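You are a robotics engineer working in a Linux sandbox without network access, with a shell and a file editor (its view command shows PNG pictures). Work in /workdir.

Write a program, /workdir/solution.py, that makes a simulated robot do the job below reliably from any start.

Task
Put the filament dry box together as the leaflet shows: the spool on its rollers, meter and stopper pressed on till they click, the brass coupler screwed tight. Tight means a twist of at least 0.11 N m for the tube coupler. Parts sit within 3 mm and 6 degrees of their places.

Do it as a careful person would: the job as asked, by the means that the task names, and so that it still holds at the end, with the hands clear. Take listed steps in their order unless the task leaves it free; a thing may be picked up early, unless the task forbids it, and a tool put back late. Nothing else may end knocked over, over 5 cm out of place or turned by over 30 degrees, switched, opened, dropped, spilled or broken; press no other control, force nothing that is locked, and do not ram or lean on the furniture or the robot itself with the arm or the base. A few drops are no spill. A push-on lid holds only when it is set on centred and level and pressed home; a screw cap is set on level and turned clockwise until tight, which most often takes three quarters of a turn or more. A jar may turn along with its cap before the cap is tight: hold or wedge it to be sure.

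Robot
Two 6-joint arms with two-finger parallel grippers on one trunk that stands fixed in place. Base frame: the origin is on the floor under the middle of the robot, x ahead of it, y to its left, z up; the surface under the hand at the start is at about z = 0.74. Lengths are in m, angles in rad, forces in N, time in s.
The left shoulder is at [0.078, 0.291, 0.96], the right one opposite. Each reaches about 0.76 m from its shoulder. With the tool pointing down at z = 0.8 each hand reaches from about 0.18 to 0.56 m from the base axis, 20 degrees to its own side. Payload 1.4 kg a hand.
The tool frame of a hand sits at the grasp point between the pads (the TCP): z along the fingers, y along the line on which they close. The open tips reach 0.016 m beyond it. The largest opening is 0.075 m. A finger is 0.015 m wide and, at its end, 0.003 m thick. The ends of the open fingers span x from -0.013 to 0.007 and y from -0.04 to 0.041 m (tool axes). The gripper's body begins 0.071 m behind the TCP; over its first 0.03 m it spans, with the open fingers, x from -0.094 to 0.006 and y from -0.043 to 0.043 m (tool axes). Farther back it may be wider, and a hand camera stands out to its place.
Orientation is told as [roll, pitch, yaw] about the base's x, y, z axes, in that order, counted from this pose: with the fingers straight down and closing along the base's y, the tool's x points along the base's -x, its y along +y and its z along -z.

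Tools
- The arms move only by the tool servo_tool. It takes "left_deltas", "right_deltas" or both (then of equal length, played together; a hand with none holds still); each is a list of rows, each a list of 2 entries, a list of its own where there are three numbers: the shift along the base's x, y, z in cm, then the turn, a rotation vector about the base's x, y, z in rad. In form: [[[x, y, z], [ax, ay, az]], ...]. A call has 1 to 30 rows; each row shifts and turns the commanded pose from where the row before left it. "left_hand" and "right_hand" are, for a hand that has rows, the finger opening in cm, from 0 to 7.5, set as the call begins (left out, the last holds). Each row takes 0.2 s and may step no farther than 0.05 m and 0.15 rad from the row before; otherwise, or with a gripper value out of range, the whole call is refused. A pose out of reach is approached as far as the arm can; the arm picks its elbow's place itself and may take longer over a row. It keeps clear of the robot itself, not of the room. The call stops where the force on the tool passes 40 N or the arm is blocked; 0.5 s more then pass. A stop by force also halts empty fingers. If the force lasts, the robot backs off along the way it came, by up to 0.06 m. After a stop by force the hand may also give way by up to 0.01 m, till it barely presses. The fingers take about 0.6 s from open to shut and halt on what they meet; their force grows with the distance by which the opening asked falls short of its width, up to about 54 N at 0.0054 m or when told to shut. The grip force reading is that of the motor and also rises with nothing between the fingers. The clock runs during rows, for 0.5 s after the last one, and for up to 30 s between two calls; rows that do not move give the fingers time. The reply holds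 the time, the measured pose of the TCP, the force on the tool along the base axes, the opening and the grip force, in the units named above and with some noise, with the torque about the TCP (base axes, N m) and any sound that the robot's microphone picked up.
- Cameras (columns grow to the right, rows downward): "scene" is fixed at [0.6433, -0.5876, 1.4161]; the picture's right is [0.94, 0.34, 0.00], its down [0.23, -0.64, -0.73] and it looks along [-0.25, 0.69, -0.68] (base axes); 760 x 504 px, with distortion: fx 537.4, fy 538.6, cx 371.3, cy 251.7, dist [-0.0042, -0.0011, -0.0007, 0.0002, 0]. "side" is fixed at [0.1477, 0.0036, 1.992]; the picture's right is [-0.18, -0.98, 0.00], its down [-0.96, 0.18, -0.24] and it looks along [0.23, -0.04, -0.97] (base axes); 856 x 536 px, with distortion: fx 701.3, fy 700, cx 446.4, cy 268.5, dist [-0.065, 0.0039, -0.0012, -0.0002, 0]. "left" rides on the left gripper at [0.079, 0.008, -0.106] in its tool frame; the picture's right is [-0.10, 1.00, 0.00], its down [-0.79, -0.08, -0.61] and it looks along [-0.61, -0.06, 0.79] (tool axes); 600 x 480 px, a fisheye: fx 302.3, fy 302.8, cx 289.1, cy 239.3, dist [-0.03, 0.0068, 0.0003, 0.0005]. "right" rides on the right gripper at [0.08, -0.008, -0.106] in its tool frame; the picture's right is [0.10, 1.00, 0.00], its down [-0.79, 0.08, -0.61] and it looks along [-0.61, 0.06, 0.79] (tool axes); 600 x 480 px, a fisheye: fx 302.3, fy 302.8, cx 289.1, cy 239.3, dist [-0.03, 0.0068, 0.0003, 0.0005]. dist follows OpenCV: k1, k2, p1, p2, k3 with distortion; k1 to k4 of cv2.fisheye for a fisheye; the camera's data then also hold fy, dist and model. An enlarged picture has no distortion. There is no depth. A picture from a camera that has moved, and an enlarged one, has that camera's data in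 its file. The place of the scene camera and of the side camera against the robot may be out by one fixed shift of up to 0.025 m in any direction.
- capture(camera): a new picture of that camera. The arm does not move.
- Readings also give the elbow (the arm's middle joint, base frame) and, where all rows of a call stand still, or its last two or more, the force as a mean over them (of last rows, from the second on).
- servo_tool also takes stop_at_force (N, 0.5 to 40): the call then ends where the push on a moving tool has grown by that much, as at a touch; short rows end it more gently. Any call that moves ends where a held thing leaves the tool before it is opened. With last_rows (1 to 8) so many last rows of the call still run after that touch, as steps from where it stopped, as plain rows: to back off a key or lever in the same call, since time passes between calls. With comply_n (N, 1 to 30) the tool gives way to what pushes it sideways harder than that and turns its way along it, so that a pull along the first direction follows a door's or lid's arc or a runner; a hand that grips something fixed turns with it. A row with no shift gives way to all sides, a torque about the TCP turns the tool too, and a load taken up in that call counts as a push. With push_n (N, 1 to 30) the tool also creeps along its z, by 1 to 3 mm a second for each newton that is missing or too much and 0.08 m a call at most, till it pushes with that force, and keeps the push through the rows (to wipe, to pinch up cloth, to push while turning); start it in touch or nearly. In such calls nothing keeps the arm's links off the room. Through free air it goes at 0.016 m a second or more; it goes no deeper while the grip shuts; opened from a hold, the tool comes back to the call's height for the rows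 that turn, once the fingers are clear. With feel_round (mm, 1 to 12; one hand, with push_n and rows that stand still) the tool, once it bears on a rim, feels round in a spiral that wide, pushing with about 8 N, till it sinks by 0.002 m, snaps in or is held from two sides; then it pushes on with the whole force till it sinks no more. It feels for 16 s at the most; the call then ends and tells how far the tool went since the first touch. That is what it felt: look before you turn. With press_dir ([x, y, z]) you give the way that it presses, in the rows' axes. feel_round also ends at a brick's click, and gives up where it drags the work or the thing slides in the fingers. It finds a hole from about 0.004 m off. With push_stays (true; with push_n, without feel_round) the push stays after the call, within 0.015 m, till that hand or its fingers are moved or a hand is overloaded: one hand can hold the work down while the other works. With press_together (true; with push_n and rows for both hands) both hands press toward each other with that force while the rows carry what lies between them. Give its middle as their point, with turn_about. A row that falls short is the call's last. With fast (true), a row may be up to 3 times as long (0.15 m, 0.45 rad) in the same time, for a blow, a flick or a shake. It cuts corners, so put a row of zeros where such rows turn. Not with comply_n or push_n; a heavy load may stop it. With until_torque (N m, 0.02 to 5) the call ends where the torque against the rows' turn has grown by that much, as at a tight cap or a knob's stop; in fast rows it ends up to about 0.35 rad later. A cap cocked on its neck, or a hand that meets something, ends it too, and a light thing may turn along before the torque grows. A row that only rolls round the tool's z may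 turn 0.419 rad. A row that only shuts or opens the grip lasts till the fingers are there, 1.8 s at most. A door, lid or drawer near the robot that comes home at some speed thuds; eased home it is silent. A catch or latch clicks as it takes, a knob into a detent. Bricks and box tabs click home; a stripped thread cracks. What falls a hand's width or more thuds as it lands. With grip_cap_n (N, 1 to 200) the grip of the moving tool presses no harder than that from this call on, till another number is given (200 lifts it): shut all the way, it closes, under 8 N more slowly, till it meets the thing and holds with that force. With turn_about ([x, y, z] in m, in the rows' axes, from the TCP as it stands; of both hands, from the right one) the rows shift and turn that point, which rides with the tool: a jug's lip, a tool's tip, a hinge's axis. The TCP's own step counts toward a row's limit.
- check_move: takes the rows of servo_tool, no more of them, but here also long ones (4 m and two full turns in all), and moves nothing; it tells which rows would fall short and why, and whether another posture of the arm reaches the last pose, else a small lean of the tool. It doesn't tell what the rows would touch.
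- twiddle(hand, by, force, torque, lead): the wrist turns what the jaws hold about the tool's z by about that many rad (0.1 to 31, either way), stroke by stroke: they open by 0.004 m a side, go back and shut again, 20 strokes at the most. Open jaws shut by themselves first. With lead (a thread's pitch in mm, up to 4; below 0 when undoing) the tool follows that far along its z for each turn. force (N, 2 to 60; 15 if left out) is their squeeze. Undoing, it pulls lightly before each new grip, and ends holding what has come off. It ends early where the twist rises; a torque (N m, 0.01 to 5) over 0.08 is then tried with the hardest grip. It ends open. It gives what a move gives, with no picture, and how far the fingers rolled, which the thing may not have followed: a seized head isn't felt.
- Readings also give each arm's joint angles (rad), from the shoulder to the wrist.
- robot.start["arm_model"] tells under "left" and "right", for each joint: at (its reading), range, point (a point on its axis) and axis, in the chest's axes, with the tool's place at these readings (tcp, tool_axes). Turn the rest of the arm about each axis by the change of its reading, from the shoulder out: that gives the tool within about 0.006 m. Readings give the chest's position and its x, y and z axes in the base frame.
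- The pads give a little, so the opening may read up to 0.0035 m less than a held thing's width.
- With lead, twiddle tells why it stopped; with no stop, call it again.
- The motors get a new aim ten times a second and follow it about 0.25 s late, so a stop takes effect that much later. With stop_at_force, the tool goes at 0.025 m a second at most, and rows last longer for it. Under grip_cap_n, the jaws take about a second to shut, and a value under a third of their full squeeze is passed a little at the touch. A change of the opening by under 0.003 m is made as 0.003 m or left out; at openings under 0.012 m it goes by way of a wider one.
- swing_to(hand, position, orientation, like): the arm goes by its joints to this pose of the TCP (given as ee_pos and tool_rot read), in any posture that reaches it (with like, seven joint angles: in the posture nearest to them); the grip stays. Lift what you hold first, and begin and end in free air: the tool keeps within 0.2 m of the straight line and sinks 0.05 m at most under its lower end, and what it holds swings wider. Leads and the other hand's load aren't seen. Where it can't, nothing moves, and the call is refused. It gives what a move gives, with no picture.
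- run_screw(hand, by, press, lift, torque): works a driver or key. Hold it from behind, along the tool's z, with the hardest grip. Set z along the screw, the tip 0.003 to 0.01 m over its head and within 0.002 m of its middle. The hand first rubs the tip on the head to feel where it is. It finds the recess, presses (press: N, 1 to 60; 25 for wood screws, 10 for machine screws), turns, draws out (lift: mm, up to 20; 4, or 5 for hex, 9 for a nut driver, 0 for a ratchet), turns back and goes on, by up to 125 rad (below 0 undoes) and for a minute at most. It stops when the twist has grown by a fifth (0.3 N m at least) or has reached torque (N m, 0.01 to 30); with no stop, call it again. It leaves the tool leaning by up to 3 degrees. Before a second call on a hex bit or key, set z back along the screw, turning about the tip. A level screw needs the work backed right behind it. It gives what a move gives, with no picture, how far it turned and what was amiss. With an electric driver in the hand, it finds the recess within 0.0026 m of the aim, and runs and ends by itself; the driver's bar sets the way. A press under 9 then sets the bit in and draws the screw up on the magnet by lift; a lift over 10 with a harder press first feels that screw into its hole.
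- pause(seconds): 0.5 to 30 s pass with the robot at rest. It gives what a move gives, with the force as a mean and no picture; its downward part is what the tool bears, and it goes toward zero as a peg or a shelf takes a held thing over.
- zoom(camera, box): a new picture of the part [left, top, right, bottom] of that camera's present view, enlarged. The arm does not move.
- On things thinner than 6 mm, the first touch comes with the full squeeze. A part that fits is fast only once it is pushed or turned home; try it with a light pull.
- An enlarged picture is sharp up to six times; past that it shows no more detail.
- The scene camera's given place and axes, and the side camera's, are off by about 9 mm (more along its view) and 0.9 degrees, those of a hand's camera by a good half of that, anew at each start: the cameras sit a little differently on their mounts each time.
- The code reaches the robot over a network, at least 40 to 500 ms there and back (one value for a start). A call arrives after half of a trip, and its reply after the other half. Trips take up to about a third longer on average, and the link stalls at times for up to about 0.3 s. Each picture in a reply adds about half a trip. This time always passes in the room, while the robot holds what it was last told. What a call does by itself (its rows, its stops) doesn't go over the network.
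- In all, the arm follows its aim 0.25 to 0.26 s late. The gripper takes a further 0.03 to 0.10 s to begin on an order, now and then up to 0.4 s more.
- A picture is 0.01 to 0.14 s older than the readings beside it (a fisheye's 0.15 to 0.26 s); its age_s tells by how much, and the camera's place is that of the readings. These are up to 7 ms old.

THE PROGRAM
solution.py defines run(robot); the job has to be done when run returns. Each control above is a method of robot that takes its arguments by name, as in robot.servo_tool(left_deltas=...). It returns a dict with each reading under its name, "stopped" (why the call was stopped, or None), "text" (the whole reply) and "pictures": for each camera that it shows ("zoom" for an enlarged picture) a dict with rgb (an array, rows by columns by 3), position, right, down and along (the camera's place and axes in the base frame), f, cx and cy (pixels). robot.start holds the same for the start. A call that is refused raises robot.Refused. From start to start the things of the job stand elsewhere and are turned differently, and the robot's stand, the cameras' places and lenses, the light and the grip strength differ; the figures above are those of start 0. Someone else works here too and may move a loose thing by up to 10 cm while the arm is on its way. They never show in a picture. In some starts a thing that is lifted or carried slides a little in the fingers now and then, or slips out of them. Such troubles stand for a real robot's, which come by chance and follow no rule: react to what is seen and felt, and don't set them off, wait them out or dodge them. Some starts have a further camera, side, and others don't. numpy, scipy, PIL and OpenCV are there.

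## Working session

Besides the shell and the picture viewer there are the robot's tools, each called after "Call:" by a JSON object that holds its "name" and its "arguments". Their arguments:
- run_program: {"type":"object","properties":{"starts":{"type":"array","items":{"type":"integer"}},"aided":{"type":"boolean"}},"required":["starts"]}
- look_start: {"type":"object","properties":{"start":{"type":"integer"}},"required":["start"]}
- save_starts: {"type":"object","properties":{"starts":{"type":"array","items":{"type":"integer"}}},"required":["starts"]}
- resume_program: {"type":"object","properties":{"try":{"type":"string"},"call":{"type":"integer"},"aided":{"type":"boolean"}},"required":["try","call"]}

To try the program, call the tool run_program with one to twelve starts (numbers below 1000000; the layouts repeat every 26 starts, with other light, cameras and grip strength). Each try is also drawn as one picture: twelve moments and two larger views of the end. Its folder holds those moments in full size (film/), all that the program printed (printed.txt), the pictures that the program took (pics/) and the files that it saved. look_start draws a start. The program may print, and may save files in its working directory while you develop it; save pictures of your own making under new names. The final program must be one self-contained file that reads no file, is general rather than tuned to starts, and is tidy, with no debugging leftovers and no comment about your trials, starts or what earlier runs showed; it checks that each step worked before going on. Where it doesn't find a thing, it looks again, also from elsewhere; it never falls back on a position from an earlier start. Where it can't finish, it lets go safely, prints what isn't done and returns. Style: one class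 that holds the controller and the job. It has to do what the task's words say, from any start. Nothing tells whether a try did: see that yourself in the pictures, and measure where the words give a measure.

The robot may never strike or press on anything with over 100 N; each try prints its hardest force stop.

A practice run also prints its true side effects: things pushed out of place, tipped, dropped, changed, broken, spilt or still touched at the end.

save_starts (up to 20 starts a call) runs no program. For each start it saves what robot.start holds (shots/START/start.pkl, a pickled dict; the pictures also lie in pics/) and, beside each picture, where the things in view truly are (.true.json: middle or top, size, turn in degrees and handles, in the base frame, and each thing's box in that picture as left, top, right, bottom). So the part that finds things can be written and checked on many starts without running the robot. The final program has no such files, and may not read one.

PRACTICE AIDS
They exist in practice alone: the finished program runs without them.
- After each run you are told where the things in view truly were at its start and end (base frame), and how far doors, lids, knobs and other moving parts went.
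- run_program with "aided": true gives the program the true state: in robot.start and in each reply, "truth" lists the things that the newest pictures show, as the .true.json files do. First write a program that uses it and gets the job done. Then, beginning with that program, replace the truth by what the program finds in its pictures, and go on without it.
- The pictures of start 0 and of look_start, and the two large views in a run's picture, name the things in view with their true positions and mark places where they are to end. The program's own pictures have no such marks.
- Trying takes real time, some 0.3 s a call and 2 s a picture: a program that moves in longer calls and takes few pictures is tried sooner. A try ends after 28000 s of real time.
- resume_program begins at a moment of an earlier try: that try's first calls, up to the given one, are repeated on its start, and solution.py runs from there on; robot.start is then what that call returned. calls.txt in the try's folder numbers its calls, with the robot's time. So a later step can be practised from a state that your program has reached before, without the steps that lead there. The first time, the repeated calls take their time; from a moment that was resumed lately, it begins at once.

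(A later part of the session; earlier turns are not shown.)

```bash
cd /workdir; cat src/i_hands.py src/j_job.py
```

```text
    # ------------------------------------------------------------ choosing a grasp

    def effort(self, arm, tools, openings, solids, rise, margin=0.06):
        """Cost of each tool pose for coming in along the fingers and for lifting from there; inf where it can't be."""
        stops = [tools, tools @ shift(-Z * 0.02), tools @ shift(-Z * STANDOFF), shift(Z * rise / 2) @ tools, shift(Z * rise) @ tools]
        joints = joints_for(arm, np.array(stops))
        rooms, gap = joint_room(joints), np.full(len(tools), -1.0)
        for opening in np.unique(openings):
            chosen = (rooms.min(0) > margin) & (openings == opening) & (tools[:, 2, 2] < 0.1)
            if chosen.any():
                gaps = arm_clearance(arm, joints[:, chosen].reshape(-1, 6), hand_balls(opening), solids)
                gap[chosen] = gaps.reshape(len(stops), -1).min(0)
        cost = np.full(len(tools), np.inf)
        good = gap > (margin - 0.06) / 15
        blind = ~in_sight((stops[2][good] @ arm.mount)[:, :3, 3], tools[good, :3, 3] + Z * 0.015, solids)
        cost[good] = (np.arccos(np.clip(-tools[good, 2, 2], -1, 1)) ** 2 + 2 * tools[good, 2, 1] ** 2 + 0.8 * blind
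                      + 4 * np.maximum(0.25 - rooms[0, good], 0) + 120 * np.maximum(0.006 - gap[good], 0)
                      + np.maximum(1.2 - joints[0, good, 2], 0))
        return cost

    def best_turns(self, arm, thing, frames, grips, stage, solids, margin=0.06):
        """For each grip, the least cost of having a part so in one of some frames, and the pose that has it.

        stage is "take", "leave" or "seat". A screw's seat costs less where the hand can turn it on for long.
        """
        poses = np.concatenate([frame @ thing.kind.turns for frame in frames])
        tools = poses[None] @ grips.tools[:, None]
        openings = np.minimum(grips.widths + SPARE / (1 if stage == "take" else 2), OPEN)
        rise = thing.kind.looks[0] if stage == "seat" else self.lift_for(thing, frames[0])
        costs = self.effort(arm, tools.reshape(-1, 4, 4), np.repeat(openings, len(poses)), solids, rise, margin)
        costs = costs.reshape(tools.shape[:2])
        if stage == "seat" and thing.kind.name == "coupler":
            costs = np.minimum(np.maximum.accumulate([np.roll(costs, k, 1) for k in range(STROKE + 1)]), costs + 5).mean(0)
        return costs.min(1), poses[costs.argmin(1)]

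    def lift_for(self, thing, frame):
        """How high a part is lifted before it is carried off: out of its seat, if it is there."""
        carrier = self.things[SEATS[thing.kind.name][0]]
        return max(0.03, thing.kind.looks[0] * (length((inverse(carrier.pose) @ frame)[:2, 3]) < 0.06))

    def access(self, thing, frames, stage, *ignored):
        """For each arm and each grip of a part, the cost of having it so in one of some frames, and the best pose."""
        both = [self.best_turns(arm, thing, frames, thing.kind.grips, stage, self.obstacles(thing, *ignored)) for arm in self.arms]
        return Record(costs=np.array([costs for costs, _ in both]) + thing.kind.grips.costs / 2, poses=[poses for _, poses in both])

    def grounded(self, thing):
        """A thing's pose, raised if it seems to reach into what it lies on."""
        corners = carry(thing.pose, thing.kind.shape.corners)
        return shift(Z * np.clip(np.max(np.where(self.on_board(corners), BOARD, TABLE) - corners[:, 2]), 0, 0.008)) @ thing.pose

    def on_board(self, points, border=0.002):
        return (np.abs(carry(inverse(self.board.pose), points)[..., :2]) < self.board.kind.solids[0].half[:2] - border).all(-1)

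    def joined(self, thing, taking, setting, carrier):
        """The cheapest way to take a part and to set it down with one grip."""
        costs = taking.costs + setting.costs
        arm, k = np.unravel_index(costs.argmin(), costs.shape)
        return Record(thing=thing, arm=self.arms[arm], cost=costs[arm, k], width=thing.kind.grips.widths[k], carrier=carrier,
                      grip=inverse(self.grounded(thing)) @ taking.poses[arm][k] @ thing.kind.grips.tools[k],
                      seat=inverse(carrier.pose) @ setting.poses[arm][k])

    def places_aside(self, thing, *avoided):
        """Poses in which a part can stand on a bare place of the board, well away from the base and from some things."""
        spots = carry(self.board.pose, block(np.arange(-0.27, 0.28, 0.015), np.arange(-0.135, 0.14, 0.015), (0.006,)))
        solids = self.obstacles(thing)[len(FURNITURE) + len(self.unseen) + 1:]
        apart = np.min([length(spots - other.pose[:3, 3]) for other in (self.things["base"], *avoided)], 0)
        places = []
        for rest in thing.kind.stands:
            rest = shift(-Z * carry(rest, thing.kind.shape.corners)[:, 2].min()) @ rest
            outline = spots[:, None] + carry(rest, thing.kind.balls[:, :3]) * [1, 1, 0] + Z * 0.008
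            room = np.min([(distance_to(solid, outline) - thing.kind.balls[:, 3]).min(1) for solid in solids], 0)
            usable = (room > 0.015) & self.on_board(outline, thing.kind.balls[:, 3:] + 0.004).all(1)
            for side in (-0.15, 0, 0.15):
                merit = np.minimum(room, 0.06) + 0.5 * np.minimum(apart, 0.17) - 0.3 * length(spots[:, :2] - [0.36, side])
                place = shift(spots[np.where(usable, merit, -9).argmax()]) @ rest
                if usable.any() and not any(np.allclose(place, other, atol=0.04) for other in places):
                    places.append(place)
        return places

    def plan(self, thing):
        """The next move that brings a part nearer to its seat: there, to a better place, or of a thing in the way."""
        carrier, seats = self.free_seats(thing)
        seats = [carrier.pose @ seat for seat in seats]
        taking, seating = self.access(thing, [self.grounded(thing)], "take"), self.access(thing, seats, "seat")
        plans = [self.joined(thing, taking, seating, carrier)]
        if plans[0].cost > 1.5 * DETOUR and np.isfinite(taking.costs).any():
            stages = [self.access(thing, [place], "take") for place in self.places_aside(thing)]
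            onward = [(stage.costs + seating.costs).min() + DETOUR for stage in stages]
            for stage, cost in zip(stages, onward):
                plans.append(self.joined(thing, taking, stage, self.board))
                plans[-1].cost += min(cost, *((stage.costs + other.costs).min() + DETOUR + rest for other, rest in zip(stages, onward)))
        if not any(np.isfinite(plan.cost) for plan in plans):
            plans += self.clearings(thing, seats, taking, seating)
        best = min(plans, key=lambda plan: plan.cost)
        if not np.isfinite(best.cost):
            raise NoWay(f"no grasp for the {thing.name}")
        return best

    def clearings(self, thing, seats, taking, seating):
        """Moves that take a loose part out of the way of another."""
        plans = []
        for other in self.things.values():
            near = min(length(other.pose[:2, 3] - frame[:2, 3]) for frame in (thing.pose, *seats)) < 0.15 + other.kind.size / 2
            if near and other is not thing and other.kind.name in SEATS and other.carrier is None:
                freed = self.access(thing, [self.grounded(thing)], "take", other), self.access(thing, seats, "seat", other)
                if any(np.isfinite(now.costs).sum() > np.isfinite(before.costs).sum() for now, before in zip(freed, (taking, seating))):
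                    gripping = self.access(other, [self.grounded(other)], "take")
                    for place in self.places_aside(other, thing, other):
                        plans.append(self.joined(other, gripping, self.access(other, [place], "leave"), self.board))
                        plans[-1].cost += min((freed[0].costs + freed[1].costs).min(), 2 * DETOUR + freed[0].costs.min() + freed[1].costs.min())
        return plans

    # ------------------------------------------------------------ taking and setting down

    def grasp(self, plan):
        """Shut the fingers on a part as planned."""
        arm, thing = plan.arm, plan.thing
        self.choose(arm)
        self.travel(arm, joints_for(arm, self.grounded(thing) @ plan.grip @ shift(-Z * STANDOFF)), min(plan.width + SPARE, OPEN))
        if not self.refit(thing, self.close_up(arm, thing, 0.02), (0.004, 0.08)):
            raise self.missing(thing)
        arm.engaged = True
        self.glide(arm, thing.pose @ plan.grip @ shift(-Z * 0.022))
        self.settle(arm, thing.pose @ plan.grip @ shift(-Z * 0.022), within=(2 * MM, 4 * MM, 0.04), tries=3)
        self.glide(arm, thing.pose @ plan.grip, 0.006, fine=True)
        self.refit(thing, self.close_up(arm, thing), (0.0015, 0.03))
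        self.settle(arm, thing.pose @ plan.grip, within=(1.8 * MM, 1.5 * MM, 0.05), tries=3)
        self.clasp(arm, thing, plan.width, plan.grip)
        thing.carrier = None

    def lift(self, arm):
        self.glide(arm, shift(Z * self.lift_for(arm.held, arm.held.pose)) @ true_tool(arm), 0.006)
        arm.engaged = False
        self.check_hold(arm)

    def clasp(self, arm, thing, width, grip):
        """Shut the fingers on a part: the pads centre it and turn it square to their faces."""
        self.grip(arm, 0, grip_cap_n=thing.kind.squeeze)
        if abs(arm.opening - width + MM) > 4 * MM:
            raise self.missing(thing, "was missed by the fingers")
        seen, planned = inverse(true_tool(arm)) @ thing.pose, inverse(grip)
        square = pose(swing(seen[:3, :3] @ planned[1, :3], Y)) @ shift(-PAD) @ seen
        arm.held, arm.width, arm.load = thing, arm.opening, thing.kind.weight
        arm.grasp = shift(PAD + Y * (planned[1, 3] - square[1, 3])) @ square

    def check_hold(self, arm):
        """See how the part sits in the fingers now."""
        thing = arm.held
        view = self.close_up(arm, thing)
        tool = true_tool(arm, view.joints)
        lever = np.eye(6)
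        lever[:3, 3:] = np.cross(np.eye(3), arm.grasp[:3, 3] - PAD).T
        spread = np.kron(np.eye(2), tool[:3, :3]) @ lever * [0.002, 0.0005, 0.002, 0.02, 0.1, 0.03]
        found = fit(thing.kind.shape, tool @ arm.grasp, [view], spread @ spread.T, (6, 4, 2, 1, 0.7, 0.5),
                    int(400 + 5000 * thing.kind.size), others=self.others(thing))
        if found.support >= SURE:
            arm.grasp, thing.pose = inverse(tool) @ found.pose, found.pose

    def pose_for(self, arm, frames, stage):
        """Of some frames and their like, the one that the held part can best be brought to."""
        held = Record(tools=inverse(arm.grasp)[None], widths=np.array([arm.width]))
        costs, poses = self.best_turns(arm, arm.held, frames, held, stage, self.obstacles(), 0.012)
        if not np.isfinite(costs[0]):
            raise NoWay(f"the {arm.held.name} can't be set down from this grasp")
        return poses[0]

    @staticmethod
    def over(arm, frame, height):
        """The tool's pose that holds its part at a height over a frame."""
        return shift(Z * height) @ frame @ inverse(arm.grasp)

    def line_up(self, arm, carrier, seat, heights):
        """Take the held part down over its seat by stages, looking at both before each."""
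        for height in [*heights, None]:
            self.check_hold(arm)
            view = self.look_at(arm, (carrier.pose @ seat)[:3, 3], 0.05 + arm.held.kind.size / 3)
            if not self.refit(carrier, view, (0.002, 0.01)):
                raise self.missing(carrier)
            if height is not None:
                arm.engaged = True
                self.glide(arm, self.over(arm, carrier.pose @ seat, height), 0.007)

    @staticmethod
    def foot_of(arm):
        """The middle of the held part's lowest level, in the tool frame."""
        thing = arm.held
        middle = carry(thing.pose, thing.kind.shape.centre)
        return carry(inverse(true_tool(arm)), np.r_[middle[:2], carry(thing.pose, thing.kind.shape.corners)[:, 2].min()])

    def height_over(self, arm, frame):
        return arm.held.pose[2, 3] - frame[2, 3]

    def dip(self, arm, frame):
        """Take the held part from just over a rim to just under it by the shoulder alone, which keeps it on course."""
        foot = self.foot_of(arm)
        fall = tool_slopes(arm, arm.joints, carry(true_tool(arm), foot))[:3, 1]
        rim = arm.held.kind.rim
        self.settle(arm, shift(fall / fall[2] * HOVER) @ self.over(arm, frame, rim), foot, fall=fall)
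        step = (rim - 0.003 - self.height_over(arm, frame)) / fall[2]
        self.drive(arm, arm.joints + np.outer([0.5, 1], np.eye(6)[1] * step), fine=True, free=False)

    def lower(self, arm, frame, beyond=0.004):
        """Let the held part down toward a frame in short steps, till it is there or bears on something."""
        withheld = 0
        while withheld < np.clip(self.height_over(arm, frame), 0.003, 0.006):
            before = self.height_over(arm, frame)
            step = min(0.006, before + beyond)
            if step < 0.003:
                break
            self.glide(arm, self.over(arm, frame, before - step), 0.0031, fine=True, free=False)
            withheld = max(0, withheld + 0.8 * step - before + self.height_over(arm, frame))

    def bear_down(self, arm, point):
        """Press straight down at a point of the tool, harder and harder, till something snaps in."""
        self.grip(arm, 0, grip_cap_n=50)
        start, lead = true_tool(arm), self.slack(arm, arm.joints)
        for force in PRESSING:
            if "snap" not in self.heard:
                sunk = (carry(true_tool(arm), point) - carry(start, point)) * Z
                joints = joints_for(arm, shift(sunk) @ start)
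                lead = lead + 0.7 * (joints - arm.joints)
                goal = joints + lead + self.give(arm, joints, point, -Z * force)
                self.send(arm, [*strides(arm.command, goal, 0.012), goal, goal])
        self.relax(arm)
        return "snap" in self.heard

    def release(self, arm):
        """Let go without a jolt, and draw the hand back."""
        arm.load = 0.0
        self.relax(arm)
        arm.held, arm.engaged = None, False
        self.grip(arm, arm.opening + SPARE / 2)
        self.back_off(arm, -true_tool(arm)[:3, 2] * STANDOFF)

    def back_off(self, arm, step):
        """Shift the tool by as much of a step as the arm can."""
        for share in (1, 0.75, 0.5, 0.25):
            with contextlib.suppress(NoWay):
                return self.glide(arm, shift(step * share) @ true_tool(arm), 0.008)

    def put_aside(self, arm, places):
        """Stand the held part on one of some places."""
        thing, place = arm.held, self.pose_for(arm, places, "leave")
        self.travel(arm, joints_for(arm, self.over(arm, place, 0.03)))
        self.check_hold(arm)
        self.glide(arm, self.over(arm, place, 0.008), 0.006)
        self.lower(arm, place, 0.01)
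        self.release(arm)
        if not self.refit(thing, self.close_up(arm, thing, 0.03), (0.004, 0.08)):
            raise self.missing(thing, "did not stay where it was put")

    # ------------------------------------------------------------ the job

    def free_seats(self, thing):
        """The part's carrier, and those seats on it that no other part has taken."""
        name, seats = SEATS[thing.kind.name]
        carrier = self.things[name]
        taken = [other.pose[:3, 3] for other in self.things.values() if other.kind is thing.kind and other.carrier and other is not thing]
        return carrier, [seat for seat in seats if all(length((carrier.pose @ seat)[:3, 3] - place) > 0.02 for place in taken)]

    def seated(self, thing):
        """Whether a part lies in one of its seats, as nearly as a picture tells."""
        carrier, seats = self.free_seats(thing)
        poses = np.concatenate([carrier.pose @ seat @ thing.kind.turns for seat in seats])
        centre = thing.kind.shape.centre
        offsets = carry_each(poses, centre[None])[:, 0] - carry(thing.pose, centre)
        angles = length(turn_of(poses @ inverse(thing.pose)))
        if len(thing.kind.turns) >= len(ROUND):
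            angles = np.arccos(np.clip(poses[:, :3, 2] @ thing.pose[:3, 2], -1, 1))
        return np.any((length(offsets[:, :2]) < 4 * MM) & (np.abs(offsets[:, 2]) < 4.5 * MM) & (angles < 6 * DEG))

    def insert(self, arm, carrier, seat):
        """Put the held part into its seat."""
        thing, kind = arm.held, arm.held.kind
        seat = inverse(carrier.pose) @ self.pose_for(arm, [carrier.pose @ seat], "seat")
        self.travel(arm, joints_for(arm, self.over(arm, carrier.pose @ seat, kind.looks[0])))
        heights = kind.looks[1:]
        for _ in range(4):
            self.line_up(arm, carrier, seat, heights)
            self.dip(arm, carrier.pose @ seat)
            self.lower(arm, carrier.pose @ seat)
            if self.height_over(arm, carrier.pose @ seat) < np.clip(kind.rim - 0.0025, 0.0035, 0.0065):
                return
            self.glide(arm, self.over(arm, carrier.pose @ seat, kind.rim + 0.016), 0.006)
            heights = kind.looks[-1:]
        raise Trouble(f"the {thing.name} doesn't go in")

    def screw(self, arm):
        """Turn the held coupler clockwise, stroke by stroke; returns whether it got tight."""
        thing, grip, width = arm.held, inverse(arm.grasp), arm.width
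        axis = shift(thing.pose[:3, 3])
        tools = axis @ spins(Z, np.arange(72, -73, -1) * NUDGE) @ inverse(axis) @ true_tool(arm)
        free = np.isfinite(self.effort(arm, tools, np.full(len(tools), width + 0.008), self.obstacles(), 0.005, 0.03))
        done = min(np.append(free[71::-1], False).argmin(), 72)
        tools, turned = tools[72 - done:73 + np.append(free[73:], False).argmin()], 0.0
        if len(tools) < 10:
            raise NoWay("no room to turn the coupler")
        for _ in range(40):
            path = joints_for(arm, shift(-Z * (0.0015 + PITCH * turned)) @ tools)
            if self.drive(arm, path[done:], free=False, until_torque=TWIST):
                return True
            turned, done = turned + (len(tools) - 1 - done) * NUDGE / (2 * np.pi), 0
            if turned > MOST_TURNS:
                break
            self.relax(arm)
            arm.held, home = None, shift(-Z * PITCH * turned) @ tools[0]
            self.grip(arm, width + 0.008)
            self.drive(arm, [*joints_for(arm, shift(-Z * PITCH * turned) @ tools[:0:-4]), joints_for(arm, home)])
            self.settle(arm, home, within=(1.5 * MM, 1.5 * MM, 0.05), tries=3)
            thing.pose = home @ inverse(grip)
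            self.clasp(arm, thing, width, grip)
        return False

    def fasten(self, arm):
        """Press or screw the held part home in its seat, if it is of such a kind."""
        thing = arm.held
        if thing.kind.name in PRESSED:
            thing.fast = self.bear_down(arm, self.foot_of(arm))
        elif thing.kind.name in FASTENED:
            thing.fast = self.screw(arm)

    def leave(self, arm, carrier):
        """Let go of a part in its seat, and see how it lies."""
        thing = arm.held
        self.release(arm)
        view = self.close_up(arm, thing, 0.03)
        self.refit(carrier, view, (0.002, 0.01))
        if not self.refit(thing, view) and not thing.fast:
            raise self.missing(thing, "did not stay where it was put")

    def clear_up(self):
        """Get the hands free and find what is lost."""
        for arm in self.arms:
            if arm.held is not None and not self.seated(arm.held):
                if arm.engaged:
                    self.back_off(arm, Z * self.lift_for(arm.held, arm.held.pose))
                    arm.engaged = False
                self.put_aside(arm, self.places_aside(arm.held))
            elif arm.engaged:
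                self.release(arm)
        while self.lost:
            self.find(self.lost[0])
            self.lost.pop(0)

    def install(self, thing):
        for _ in range(4):
            try:
                self.clear_up()
                seated = self.seated(thing)
                if thing.fast or seated and thing.kind.name not in FASTENED:
                    thing.carrier = self.free_seats(thing)[0]
                    return
                plan, self.heard = self.plan(thing), ""
                self.grasp(plan)
                if plan.carrier is self.board:
                    self.lift(plan.arm)
                    self.put_aside(plan.arm, [self.board.pose @ plan.seat])
                    continue
                if not seated:
                    self.lift(plan.arm)
                    self.insert(plan.arm, plan.carrier, plan.seat)
                self.fasten(plan.arm)
                self.leave(plan.arm, plan.carrier)
            except Trouble as trouble:
                print(f"Trying again: {trouble}.")
        raise Trouble(f"the {thing.name} could not be fitted")
```

```bash
cd /workdir; cat dev/harness.py dev/devjob.py dev/off.py dev/ov.py dev/sm.py dev/edit.py; ls tmp | head -80; ls runs states; cat tmp/p2.py
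```

```text
"""dev harness: loads src/*.py, records replies, replays them"""
import sys,os,glob,pickle,time,traceback,shutil
os.environ.setdefault('OPENBLAS_NUM_THREADS','1')
sys.path.insert(0,'/workdir/dev')
SRC=os.environ.get('SRC','/workdir/src')
SOURCE=''.join(open(f).read() for f in sorted(glob.glob(SRC+'/[a-y]*.py')))
def load(text,name):
    open(name,'w').write(text); exec(compile(text,name,'exec'),globals())
load(SOURCE,os.path.abspath('loaded.py') if '/runs/' in os.getcwd() else '/workdir/tmp/loaded.py')
cv2.setNumThreads(1)
np.set_printoptions(suppress=True,precision=1,linewidth=170)
NAMES={'roller base':'base','clear hood':'hood','sample spool':'spool','spool roller':'roller','desiccant cartridge':'cartridge','humidity meter':'meter','outlet stopper':'stopper','tube coupler':'coupler','dry box leaflet':'leaflet','shirt basket':'basket'}
class Tap:
    """wraps the robot; keeps replies (without pixels) and the newest truth"""
    def __init__(s,robot):
        s.r=robot; s.start=robot.start; s.Refused=robot.Refused; s.log=[]; s.truth={}; s.n=0; s.t=0; s.note(robot.start)
    def note(s,r):
        s.t=r.get('t',s.t); new={}
        for t in r.get('truth') or []:
            if t['name'] in NAMES: new.setdefault(NAMES[t['name']],[]).append(t)
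        for k,v in new.items():
            if k in('roller','cartridge') and len(v)<2:
                v=v+sorted(s.truth.get(k,[]),key=lambda t:-length(np.subtract(t['centre'],v[0]['centre'])))[:1]
            s.truth[k]=v
    def __getattr__(s,name):
        def f(**k):
            s.n+=1
            try: r=getattr(s.r,name)(**k)
            except s.Refused as e: s.log.append((name,k,str(e))); raise
            c=dict(r)
            if 'pictures' in c: c['pictures']={a:{x:y for x,y in p.items() if x!='rgb'} for a,p in c['pictures'].items()}
            s.log.append((name,k,c)); s.note(r); return r
        return f
    def save(s): pickle.dump(dict(start=dict(s.start),log=s.log),open('tape.pkl','wb'))
class Done(BaseException): pass
class Replay:
    class Refused(Exception): pass
    def __init__(s,folder,stop=10**9):
        d=pickle.load(open(folder+'/tape.pkl','rb')); s.start=d['start']; s.log=d['log']; s.i=0; s.folder=folder; s.stop=stop
        s.files=[f for f in sorted(glob.glob(folder+'/pics/*.png'),key=lambda f:int(os.path.basename(f).split('_')[0])) if not os.path.basename(f).startswith('000_')]
        s.files=s.files[-sum(len(r.get('pictures') or {}) for _,_,r in s.log if not isinstance(r,str)):]
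    def __getattr__(s,name):
        def f(**k):
            if s.i>=min(len(s.log),s.stop): raise Done('end of tape')
            n,kk,r=s.log[s.i]; s.i+=1
            if n!=name: raise Done(f'diverged at {s.i}: {name} vs {n}')
            if isinstance(r,str): raise s.Refused(r)
            r=dict(r)
            if r.get('pictures'): r['pictures']={a:{**p,'rgb':cv2.imread(s.files.pop(0))[...,::-1].copy()} for a,p in r['pictures'].items()}
            return r
        return f
def centre_of(thing,frame=None):
    frame=thing.pose if frame is None else frame
    return carry(frame,thing.kind.shape.centre)
def overlay(view,items,k=1,crop=False):
    im=np.clip(view.rgb.astype(np.float32)*170/np.exp(view.tone[1]),0,255).astype(np.uint8)
    im=cv2.resize(im,None,fx=k,fy=k,interpolation=cv2.INTER_CUBIC); allp=[]
    for n,(model,frame) in enumerate(items):
        pixel=length(carry(frame,model.centre)-view.pose[:3,3])/view.lens['f']
        e=visible_edges(model,frame,view,max(.3*MM,pixel*.5),int(np.clip(length(model.high-model.low)/pixel*k*1.2,60,900)),[it for j,it in enumerate(items) if j!=n])
        px=(project(view.lens,carry(inverse(view.pose)@frame,e.points))+.5)*k-.5; allp.append(px)
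        for x,y in px: cv2.circle(im,(int(x*16),int(y*16)),16,(255,0,255),-1,cv2.LINE_AA,4)
    if crop and sum(map(len,allp))>5:
        a=np.concatenate(allp); c=(a.min(0)+a.max(0))/2; h=int((a.max(0)-a.min(0)).max()*.6+12)
        im=cv2.getRectSubPix(im,(2*h,2*h),(float(int(c[0]))+.5,float(int(c[1]))+.5))
    return im
from mont import mont
"""logging subclass + checkpoints"""
from harness import *
import harness, io
class P(pickle.Pickler):
    def persistent_id(s,o):
        if isinstance(o,Record) and 'voxel' in vars(o): return o.name
class U(pickle.Unpickler):
    def persistent_load(s,p): return KINDS[p]
def mm(v): return np.round(np.asarray(v)*1000,1)
_fit=harness.fit; LAST=[None]
def fit_logged(*a,**k):
    LAST[0]=_fit(*a,**k); return LAST[0]
harness.fit=fit_logged
_cand=harness.candidates
def cand_logged(kind,views,area,levels,things,*a):
    t0=time.process_time(); r=_cand(kind,views,area,levels,things,*a)
    print('    cand',kind.name,len(levels),'levels',f'{time.process_time()-t0:.0f}s',[(round(c.support*100),round(c.score*100),mm(c.pose[:3,3]).round().astype(int).tolist()) for c in r[:3]]); return r
harness.candidates=cand_logged
class Dev(DryBoxJob):
    verbose=1
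    def log(s,*a): print(f'[{s.robot.n} {s.robot.t:.0f}s]',*a)
    def save(s,tag):
        d={k:v for k,v in vars(s).items() if k not in('robot','reply','heard','_v','_press')}
        for v in s.views: v.cache={}
        if tag!='survey': d['views']=[]
        d['_n']=s.robot.n; d['_truth']=s.robot.truth
        P(open(f'state_{tag}.pkl','wb')).dump(d); s.log('checkpoint',tag)
    @classmethod
    def resume(cls,tap,path):
        s=cls.__new__(cls); d=U(open(path,'rb')).load(); tap.n=d.pop('_n'); tap.truth={**d.pop('_truth'),**tap.truth}
        vars(s).update(d); s.robot=tap; s.heard=''; s.reply=tap.start
        for t in s.things.values(): t.fast=getattr(t,'fast',False)
        return s
    def shot(s,tag,view,items):
        cv2.imwrite(f'o_{s.robot.n:04d}_{tag}.jpg',overlay(view,items)[...,::-1])
    def refit(s,thing,view,*a,**k):
        p=thing.pose; r=super().refit(thing,view,*a,**k); f=LAST[0]
        s.log('  refit',thing.name,f'sup {f.support:.2f} seen {f.seen:.2f} moved',mm(between(p,f.pose)))
        s.shot(thing.name.replace(' ',''),view,[(thing.kind.shape,f.pose)]); return r
    def close_up(s,*a):
        s._v=super().close_up(*a); return s._v
    def check_hold(s,arm):
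        g=arm.grasp; super().check_hold(arm); f=LAST[0]
        s.log('  hold',f'open {arm.opening*1000:.1f} sup {f.support:.2f} seen {f.seen:.2f} moved',mm(between(g,arm.grasp)))
        s.shot('hold',s._v,[(arm.held.kind.shape,f.pose)])
    def off(s,arm,frame): return mm(arm.held.pose[:3,3]-frame[:3,3])
    def dip(s,arm,frame):
        super().dip(arm,frame); s.log('  dip: off',s.off(arm,frame),'rim',mm(arm.held.kind.rim))
    def bear_down(s,arm,point):
        s._press=(true_tool(arm),point); r=super().bear_down(arm,point); s._press=None; return r
    _press=None
    def send(s,arm,*a,**k):
        r=super().send(arm,*a,**k)
        if s._press:
            T,p=s._press; N=true_tool(arm); s.log('   press',mm(carry(N,p)-carry(T,p)),mm(between(T,N)[3:]),'F',arm.force,'T',mm(arm.torque),'lead',mm(arm.command-arm.joints).round())
        return r
    def drive(s,arm,*a,**k):
        p=true_tool(arm); r=super().drive(arm,*a,**k)
        if 'until_torque' in k: s.log('  stroke',r,mm(between(p,true_tool(arm))),'F',arm.force,'T',mm(arm.torque),s.tr())
        return r
    def tr(s):
        T=s.robot.truth; return [(T[n][0]['yaw'],T[n][0]['centre'][2]) for n in('coupler','hood') if n in T]
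    def install(s,thing):
        super().install(thing); s.log('PLACED',thing.name,s.truth_rel(thing.kind.name))
    def settle(s,arm,goal,point=PAD,*a,**k):
        n=s.robot.n; fl=k.get('fall',Z)
        def e():
            d=carry(goal,point)-carry(true_tool(arm),point); d[:2]-=fl[:2]/fl[2]*d[2]; return mm(np.r_[d,between(true_tool(arm),goal)[3:]])
        e0=e()
        super().settle(arm,goal,point,*a,**k); s.log('  settle',e0[:3],'->',e(),s.robot.n-n,'steps')
    def find(s,thing):
        s.log('FIND',thing.name,mm(thing.pose[:3,3])); super().find(thing); s.log('  found',mm(centre_of(thing)),'z-axis',thing.pose[:3,2].round(2).tolist(),[(t['centre'],t['tilt']) for t in s.robot.truth.get(thing.kind.name,[])])
    def grasp(s,plan):
        thing=plan.thing; t=thing.pose@plan.grip; s.log('TAKE',thing.name,plan.arm.name,f'cost {plan.cost:.2f} width {plan.width*1000:.0f} tilt {np.arccos(-t[2,2])/DEG:.0f} to {plan.carrier.name}'); super().grasp(plan)
    def lower(s,arm,frame,*a):
        n=s.robot.n; super().lower(arm,frame,*a); s.log('  lower: off',s.off(arm,frame),'F',arm.force,s.robot.n-n,'steps')
    def read(s,reply):
        super().read(reply); s.watch()
        t=reply.get('text','')
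        if reply.get('stopped') or 'heard' in t or 'out of reach' in t: s.log('  !!',[l.replace('; the commanded pose is now the measured one','.') for l in t.split('\n') if not l.startswith(('left_','right_','chest','t:','left joints','right joints'))])
    def watch(s):
        old=getattr(s,'_seen',None) or {}; s._seen={k:[np.array(t['centre']) for t in v] for k,v in s.robot.truth.items()}
        busy=[a.held.kind.name for a in s.arms if a.held is not None]; last=getattr(s,'_busy',{}); last.update({b:s.robot.n for b in busy}); s._busy=last
        for k,v in s._seen.items():
            for p in v:
                if k in old and len(old[k])==len(v) and s.robot.n-last.get(k,-9)>1 and min(length(p-o) for o in old[k])>0.006: s.log('  MOVED',k,'to',mm(p),'from',[mm(o).tolist() for o in old[k]])
    def truth_rel(s,name):
        T=s.robot.truth; b=T['base'][0]; B=standing(np.array(b['centre'])-[0,0,.0145],b['yaw']*DEG)
        return [(mm(carry(inverse(B),t['centre'])).tolist(),t['yaw']-b['yaw'],t['tilt']) for t in T.get(name,[])]
def start(robot,state=None):
    sys.stdout=open('log.txt','w',buffering=1)
    tap=Tap(robot); return Dev.resume(tap,state) if state else Dev(tap)
"""offline jobs from saved survey states"""
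from devjob import *
class NoRobot: n=0; t=0; truth={}; start={}
def offline(s):
    r=NoRobot(); r.truth={}; return Dev.resume(r,f'/workdir/states/{s}.pkl' if not str(s).endswith('pkl') else s)
"""montage of overlay shots: ov.py run first last [cols] [w]"""
import sys,glob,os; from mont import *
fs=[f for f in sorted(glob.glob(sys.argv[1]+'/o_*.jpg')) if int(sys.argv[2])<=int(os.path.basename(f)[2:6])<=int(sys.argv[3])]
mont([cv2.imread(f)[...,::-1] for f in fs],int(sys.argv[4]) if len(sys.argv)>4 else 5,int(sys.argv[5]) if len(sys.argv)>5 else 300,'/workdir/tmp/m.png',[os.path.basename(f)[2:-4] for f in fs])
"""summary of a run: sm.py runs/NNN_startS ..."""
import sys,re
for f in sys.argv[1:]:
    print('==',f); line=''
    for l in open(f+'/log.txt'):
        l=l.rstrip(); m=re.match(r'\[(\d+) (\d+)s\] +(.*)',l); b=m.group(3) if m else l
        if b.startswith('TAKE'):
            w=b.split(); print(line) if line else 0; line=f"{m.group(1)} {' '.join(w[1:]).replace('cost ','c').replace('width ','w').replace('tilt ','t')}:"
        elif b.startswith(('dip:','lower:')): line+=' '+b[0]+re.sub(r' +',' ',re.search(r'\[.*?\]',b).group(0)).replace('[ ','[')
        elif b.startswith('PLACED'): line+=' OK'
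        elif b.startswith('!!'): line+=' '+b[3:150]
        elif b.startswith('stroke'): line+=' s'+b.split()[1][0]
        elif b.startswith(('Trying','FIND','MOVED','found','checkpoint end','Not ','Done')) or 'Error' in b or 'harness.' in b: line+='\n   '+(m.group(1)+' '+m.group(2)+'s ' if m else '')+b[:170]
    print(line)
def sub(p,*pairs):
    p='/workdir/src/'+p if '/' not in p else p
    s=open(p).read()
    for a,b in pairs:
        assert s.count(a)==1,(p,a,s.count(a)); s=s.replace(a,b)
    open(p,'w').write(s)
def replace_def(p,name,text):
    """replace a function/method (with decorators) by new text"""
    import re
    p='/workdir/src/'+p if '/' not in p else p
    L=open(p).read().split('\n'); i=[k for k,l in enumerate(L) if re.match(r'\s*def '+name+r'\(',l)]; assert len(i)==1,(name,i); i=i[0]
    ind=len(L[i])-len(L[i].lstrip()); j=i+1
    while j<len(L) and (not L[j].strip() or len(L[j])-len(L[j].lstrip())>ind): j+=1
    while not L[j-1].strip(): j-=1
    while L[i-1].strip().startswith('@'): i-=1
    new=text.strip('\n').split('\n') if text.strip() else []
    if not new and i>0 and not L[i-1].strip(): i-=1
    open(p,'w').write('\n'.join(L[:i]+new+L[j:]))
a.txt
b.txt
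c1.pkl
c2.pkl
cal.py
conv.py
id0.pkl
id1.pkl
id14.pkl
id16.pkl
id2.pkl
id22.pkl
id23.pkl
id3.pkl
id8.pkl
id9.pkl
k.py
kin.pkl
lead.py
lead2.py
loaded.py
m.png
m2.png
m_scene0.png
m_scene1.png
m_side0.png
m_side1.png
o1.txt
o2.txt
o_0375_hood.jpg
o_0380_hood.jpg
o_0385_hold.jpg
o_0388_hold.jpg
o_0389_base.jpg
o_0391_hold.jpg
o_0392_base.jpg
o_0394_hold.jpg
o_0395_base.jpg
o_0397_hold.jpg
o_0398_base.jpg
p1.py
p2.py
r16.py
r18.py
r18b.py
r18c.py
stand.py
stand2.py
t1.py
t2.py
t3.py
t4.py
t5.py
t6.py
t7.py
t8.py
t9.py
v385.png
v388.pkl
v388.png
v391.png
v394.png
v397.png
runs:
003_start0
004_start3
005_start19
006_start13
007_start19
008_start1
008_start16
008_start8
009_start0
010_start0
010_start8
011_start0
011_start1
011_start14
011_start16
011_start2
011_start22
011_start23
011_start3
011_start8
011_start9
012_start22
013_start22
014_start13
014_start21
014_start22
014_start4
015_start4
016_start4
017_start4
018_start4
019_start13
019_start22
019_start4
020_start22
021_start22
022_start12
022_start5

states:
0.pkl
1.pkl
13.pkl
14.pkl
16.pkl
2.pkl
21.pkl
22.pkl
23.pkl
3.pkl
4.pkl
8.pkl
9.pkl
import sys; sys.path.insert(0,'/workdir/dev')
from off import *
for s in sys.argv[1:]:
    job=offline(s); line=f'{s:>2} '; t0=time.process_time(); job.orient(job.things['meter'],job.views)
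    for n in ("roller 1","roller 2","cartridge 1","cartridge 2","spool","hood","stopper","meter","coupler"):
        th=job.things[n]; line+='| '+n[:3]+' '
        for k in range(5):
            try: p=job.plan(th)
            except Trouble:
                c,ss=job.free_seats(th); line+=f'NONE({np.isfinite(job.access(th,[job.grounded(th)],"take").costs).sum()},{np.isfinite(job.access(th,[c.pose@x for x in ss],"seat").costs).sum()}) '; th.pose=c.pose@ss[0]; th.carrier=c; break
            a=p.thing.pose@p.grip; line+=('' if p.thing is th else p.thing.name[:3]+':')+f'{p.arm.name[0]}{p.cost:.1f}/{np.arccos(-a[2,2])/DEG:.0f} '
            p.thing.pose=p.carrier.pose@p.seat
            if p.carrier is not job.board: th.carrier=p.carrier; break
    print(line,round(time.process_time()-t0),flush=True)
```

```bash
cd /workdir; grep -n "TAKE stopper" runs/022_start5/log.txt | head; awk '/TAKE stopper/{f=1} f' runs/022_start5/log.txt | grep -v MOVED | cut -c1-200 | head -90; python3 dev/ov.py runs/022_start5 283 342 5 300
```

```text
138:[272 528s] TAKE stopper left cost 0.30 width 17 tilt 0 to hood
175:[339 617s] TAKE stopper left cost 0.34 width 17 tilt 9 to hood
198:[371 668s] TAKE stopper left cost 0.57 width 17 tilt 10 to hood
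201:[376 677s] TAKE stopper right cost 1.19 width 17 tilt 10 to hood
[272 528s] TAKE stopper left cost 0.30 width 17 tilt 0 to hood
[274 535s]   refit stopper sup 0.60 seen 0.72 moved [ 1.1  0.8  3.2 -5.3 12.  -1.8]
[277 539s]   settle [2.  0.3 1.6] -> [-0.6  0.   0.5  5.3  2.3  1.6] 2 steps
[279 541s]   refit stopper sup 0.58 seen 0.71 moved [-1.1  0.4 -1.   2.4  4.7  0.6]
[280 542s]   settle [-2.3 -0.7 -0.7] -> [ 0.3  1.4 -0.7 -0.2  1.2  2.1] 1 steps
[283 546s]   hold open 16.0 sup 0.54 seen 0.48 moved [-2.3 -0.3  0.8  3.6  1.8 -2.1]
[285 553s]   hold open 16.0 sup 0.51 seen 0.48 moved [ 0.8  0.1 -1.5 -1.7 -8.8 -0.9]
[286 553s]   refit hood sup 0.48 seen 0.22 moved [-2.   0.4 -1.5  8.4  0.6  1.8]
[288 555s]   hold open 16.0 sup 0.50 seen 0.48 moved [ 0.1  0.  -0.2  0.5 -0.7 -0.3]
[289 555s]   refit hood sup 0.47 seen 0.19 moved [-0.   0.7  0.1  8.2  5.5  1. ]
[295 564s]   settle [-2.3 -0.9 -5.6] -> [-0.8  0.1  0.5 -0.5 12.9  1.9] 6 steps
[296 565s]   dip: off [-0.1 -0.   7.4] rim 8.2
[298 568s]   lower: off [-0.1  0.3  6.5] F [-2.  -0.8  8.1] 2 steps
[300 570s]   hold open 16.0 sup 0.50 seen 0.49 moved [-0.  -0.   0.   1.  -5.2 -0.1]
[301 570s]   refit hood sup 0.47 seen 0.22 moved [-0.9  1.4 -0.3  2.9  2.1 -0.7]
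[303 572s]   hold open 16.0 sup 0.48 seen 0.49 moved [ 0.1  0.  -0.1  0.2 -0.9 -0.7]
[304 572s]   refit hood sup 0.45 seen 0.20 moved [ 0.8 -1.2  1.4 -2.6 -1.4  0.7]
[310 580s]   settle [-1.9 -0.9 -3.2] -> [  0.3  -0.2   1.2 -10.4  13.    6.8] 6 steps
[311 581s]   dip: off [-0.7  0.   6.6] rim 8.2
[313 584s]   lower: off [-0.3  0.1  6. ] F [-0.7 -1.7  6.8] 2 steps
[315 586s]   hold open 16.0 sup 0.50 seen 0.48 moved [-0.  -0.  -0.   0.6 -4.9  0.7]
[316 586s]   refit hood sup 0.46 seen 0.22 moved [-0.9  1.8 -1.2  3.8  1.6 -0.4]
[318 588s]   hold open 16.0 sup 0.48 seen 0.49 moved [ 0.   0.  -0.  -0.4  0.4  0.3]
[319 588s]   refit hood sup 0.46 seen 0.19 moved [ 1.1 -1.9  1.2 -3.6 -1.1  0.3]
[324 595s]   settle [-1.9 -1.9 -4.2] -> [ -0.2   0.2   0.7 -12.3  12.9  -1.4] 5 steps
[325 597s]   dip: off [-0.3 -0.5  6.4] rim 8.2
[327 600s]   lower: off [ 0.  -0.3  5.7] F [ 2.1 -2.8 10.1] 2 steps
[328 601s]    press [ 0.   0.1 -0. ] [-0.6 -0.8 -0. ] F [ 1.3 -3.2 10.2] T [-20. 140. -60.] lead [ 18.  13.  43. -38. -19. -11.]
[329 603s]    press [-1.1 -1.3 -0.2] [-1.7  1.1 -1.1] F [-0.4  0.3  7.5] T [-40.  70.   0.] lead [  5.  26.  27.  -1. -31.   6.]
[330 604s]    press [-1.5 -1.2 -1.3] [-2.2  4.  -1.2] F [-0.1  0.5 11.4] T [ 0. 70.  0.] lead [  6.  56.  44.  -5. -55.   7.]
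[331 606s]    press [-1.8 -1.6 -2.8] [-1.8  6.2 -1.4] F [ 0.4 -0.  18.3] T [ 30. 150.  10.] lead [  9.  82.  68. -13. -78.   9.]
[332 608s]    press [-2.7 -0.7 -5.1] [ 1.1 10.2 -1.3] F [ 0.8 -1.  24.1] T [ 70. 220.  30.] lead [ 11. 104.  85. -23. -96.  10.]
[333 609s]    press [-3.3 -0.3 -7.8] [ 0.6 13.  -1.1] F [ 0.  -1.5 28.4] T [140. 230.  40.] lead [  12.  128.  103.  -34. -112.   10.]
[334 611s]    press [ -3.6  -0.6 -11.4] [-0.6 11.4 -3.2] F [ 0.2 -2.  33. ] T [150. 290.  70.] lead [  14.  148.  112.  -40. -125.   10.]
[335 612s]    press [-0.3  0.   0.5] [-10.4 -16.1  -0.1] F [-3.1  2.   2.7] T [ 10. -30. -10.] lead [ 0. 12.  6.  1. -8.  5.]
[339 617s]   refit hood sup 0.25 seen 0.17 moved [ -9.3  -2.4  -2.7 -10.3   8.7  -3.8]
[339 617s]   refit stopper sup 0.02 seen 0.66 moved [-4.9 -3.9 -1.4 22.1 49.  75.9]
[339 617s] TAKE stopper left cost 0.34 width 17 tilt 9 to hood
[341 625s]   refit stopper sup 0.04 seen 0.63 moved [  -1.2   -6.7    3.3 -166.4   59.6  -27.1]
[342 628s]   settle [-0.4 -0.7  1.7] -> [-0.4 -0.7  1.7 -4.9 -2.7  0.6] 0 steps
[344 630s]   refit stopper sup 0.26 seen 0.58 moved [ -0.5  -0.9  -3.8  41.7 168.8  39.5]
[345 632s]   settle [-0.8  0.8 -1.8] -> [0.4 0.7 0.8 0.1 8.3 5.7] 1 steps
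[348 636s]   hold open 16.2 sup 0.28 seen 0.46 moved [  0.9  -0.2  -0.8  14.7   1.3 -12.6]
[350 639s]   hold open 16.2 sup 0.32 seen 0.49 moved [  1.8   0.2   0.1   1.3 150.7  -0.9]
[351 639s]   refit hood sup 0.48 seen 0.30 moved [ 1.6 -0.5  2.2 -8.4 -0.5  0.9]
[353 642s]   hold open 16.2 sup 0.32 seen 0.49 moved [ 0.2  0.1 -0.2  5.   7.1 -5.8]
[354 642s]   refit hood sup 0.59 seen 0.20 moved [ 0.9 -1.4 -0.1 -9.1 -5.  -0.6]
[356 645s]   settle [-0.8 -1.6 -3.8] -> [-0.1  0.1  0.9 -6.2 -8.5  3.1] 2 steps
[357 647s]   dip: off [0.2 0.3 5.4] rim 8.2
[359 650s]   lower: off [ 0.1 -1.5  3.9] F [-0.1  0.9  8.8] 2 steps
[360 651s]    press [ 0.1 -0.3 -0. ] [-2.5 -3.6 -2. ] F [0.  0.6 9.2] T [ 60. 150.  30.] lead [ -9.  17.  31. -22.  21.  18.]
[361 654s]    press [-1.6 -1.4 -0.5] [-2.   1.3 -5. ] F [-0.8  0.2  7.1] T [ 30.  30. -20.] lead [ 6. 27. 26. 61. 11.  2.]
[362 655s]    press [-2.3 -0.8 -2. ] [ 3.1  4.4 -5.9] F [-0.7 -0.1 11.4] T [ 30. 110. -20.] lead [ 9. 55. 53. 93. 18.  1.]
[363 657s]    press [-3.8  0.4 -3.9] [ 6.6 11.8 -4.4] F [-0.7 -0.1 18.1] T [ 60. 150. -20.] lead [ 11.  83.  83. 115.  27.   1.]
[364 659s]    press [-5.9  1.7 -8.2] [10.7 18.2 -7.1] F [-0.8  0.  24.6] T [ 70. 170. -20.] lead [ 13. 107. 102. 130.  36.  -1.]
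[365 660s]    press [ -6.8   1.5 -13.1] [ 8.1 22.4 -2.3] F [-1.6  1.2 30.2] T [ 30. 180. -40.] lead [ 15. 133. 124. 142.  45.   4.]
[366 662s]    press [ -6.5   0.2 -18.4] [ 0.6 17.5 -1.9] F [-4.   1.  33.1] T [40. 90. 70.] lead [ 18. 157. 136. 159.  56.  10.]
[367 664s]    press [-0.  -3.3 -4.5] [-22.3 -18.3   0.5] F [-1.2  2.4  3.8] T [  0. -30.  20.] lead [ 1. 12.  4. 19. -3.  2.]
[371 668s]   refit hood sup 0.60 seen 0.10 moved [ 0.8 -0.3  0.7 -0.7  1.5  0.3]
[371 668s]   refit stopper sup 0.55 seen 0.62 moved [  3.5  -0.1   4.5 368.5 235.8 -56.7]
[371 668s] TAKE stopper left cost 0.57 width 17 tilt 10 to hood
[373 673s]   refit stopper sup 0.68 seen 0.66 moved [ -1.1   0.7  -2.6 168.  107.7   1. ]
Trying again: the left arm doesn't reach there.
[376 677s] TAKE stopper right cost 1.19 width 17 tilt 10 to hood
[380 692s]   refit stopper sup 0.70 seen 0.63 moved [ -1.1  -0.2  -1.2  -1.9 -13.1 -18.8]
[382 695s]   settle [-3.1  0.4  4.1] -> [  0.1   0.3  -1.5 -10.3  -0.9   2.4] 1 steps
[384 697s]   refit stopper sup 0.57 seen 0.60 moved [-0.5  0.2 -0.7  2.7  3.6  1. ]
[387 701s]   settle [-1.1 -1.  -2.6] -> [-0.2  0.1  1.2  1.6  6.8 -7.6] 3 steps
[390 705s]   hold open 16.2 sup 0.69 seen 0.49 moved [   1.2    0.    -0.7   32.6 -185.   -27.2]
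[392 710s]   hold open 16.2 sup 0.49 seen 0.49 moved [ 0.1 -0.  -0.3  2.1 -4.9 -3.4]
[393 710s]   refit hood sup 0.64 seen 0.23 moved [ -0.2   0.2  -4.2   2.4  -6.8 -14.9]
[395 712s]   hold open 16.2 sup 0.50 seen 0.49 moved [-0.1 -0.   0.2  2.2 -1.3 -0.6]
[396 712s]   refit hood sup 0.63 seen 0.18 moved [ 0.3  0.   1.   2.7 -2.6 -0.6]
[398 715s]   settle [ 0.2  0.9 -0.7] -> [ 0.4  0.1  0.6  2.6 -2.2  6.9] 2 steps
[399 717s]   dip: off [-0.6  0.4  7. ] rim 8.2
[401 720s]   lower: off [-0.1  0.4  0.7] F [1.4 0.9 5.1] 2 steps
[402 721s]    press [0.1 0.  0. ] [ 1.  -1.7  0. ] F [2.9 1.9 7.9] T [-80.  40.  80.] lead [ 14.  22.  20. -21. -15.  18.]
[403 723s]    press [ 0.4 -1.2 -0.5] [-3.   0.  -1.3] F [1.  1.2 7.8] T [-30.  50.  10.] lead [ 4. 36. 35. 19.  0.  0.]
[404 725s]    press [ 0.2 -1.5 -1.8] [-5.5  0.9 -0.2] F [ 2.3  1.9 14.9] T [-30.   0. -40.] lead [ 6. 69. 59. 34. -0.  1.]
[405 726s]    press [-0.8 -2.  -3.3] [-6.3  4.2  1.1] F [ 1.3  0.8 20.2] T [-40.  20.  10.] lead [  7. 103.  83.  45.  -3.   2.]
[406 728s]   !! ['heard: snap']
[406 728s]    press [-2.4 -2.8 -6.4] [-12.    5.3   1.9] F [ 0.6  0.6 24.4] T [-180. -110.   20.] lead [  6. 134.  96.  56.  -1.   2.]
[407 729s]    press [ 0.3 -0.4 -0.6] [ 5.2 -7.8 -0.1] F [0.1 0.8 2.2] T [-100.  -80.   10.] lead [ 4.  1.  5.  6. -1. -1.]
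[411 734s]   refit hood sup 0.49 seen 0.09 moved [ 0.9 -0.5 -0.   1.4  0.8 -1. ]
[411 734s]   refit stopper sup 0.66 seen 0.57 moved [-0.3  0.   1.1 -4.3  4.8 -1.4]
Traceback (most recent call last):
  File "solution.py", line 19, in run
    for n in ("roller 1","roller 2","cartridge 1","cartridge 2","spool","hood","stopper","meter","coupler"): job.install(job.things[n])
                                                                                                             ~~~~~~~~~~~^^^^^^^^^^^^^^^
  File "/workdir/dev/devjob.py", line 64, in install
```

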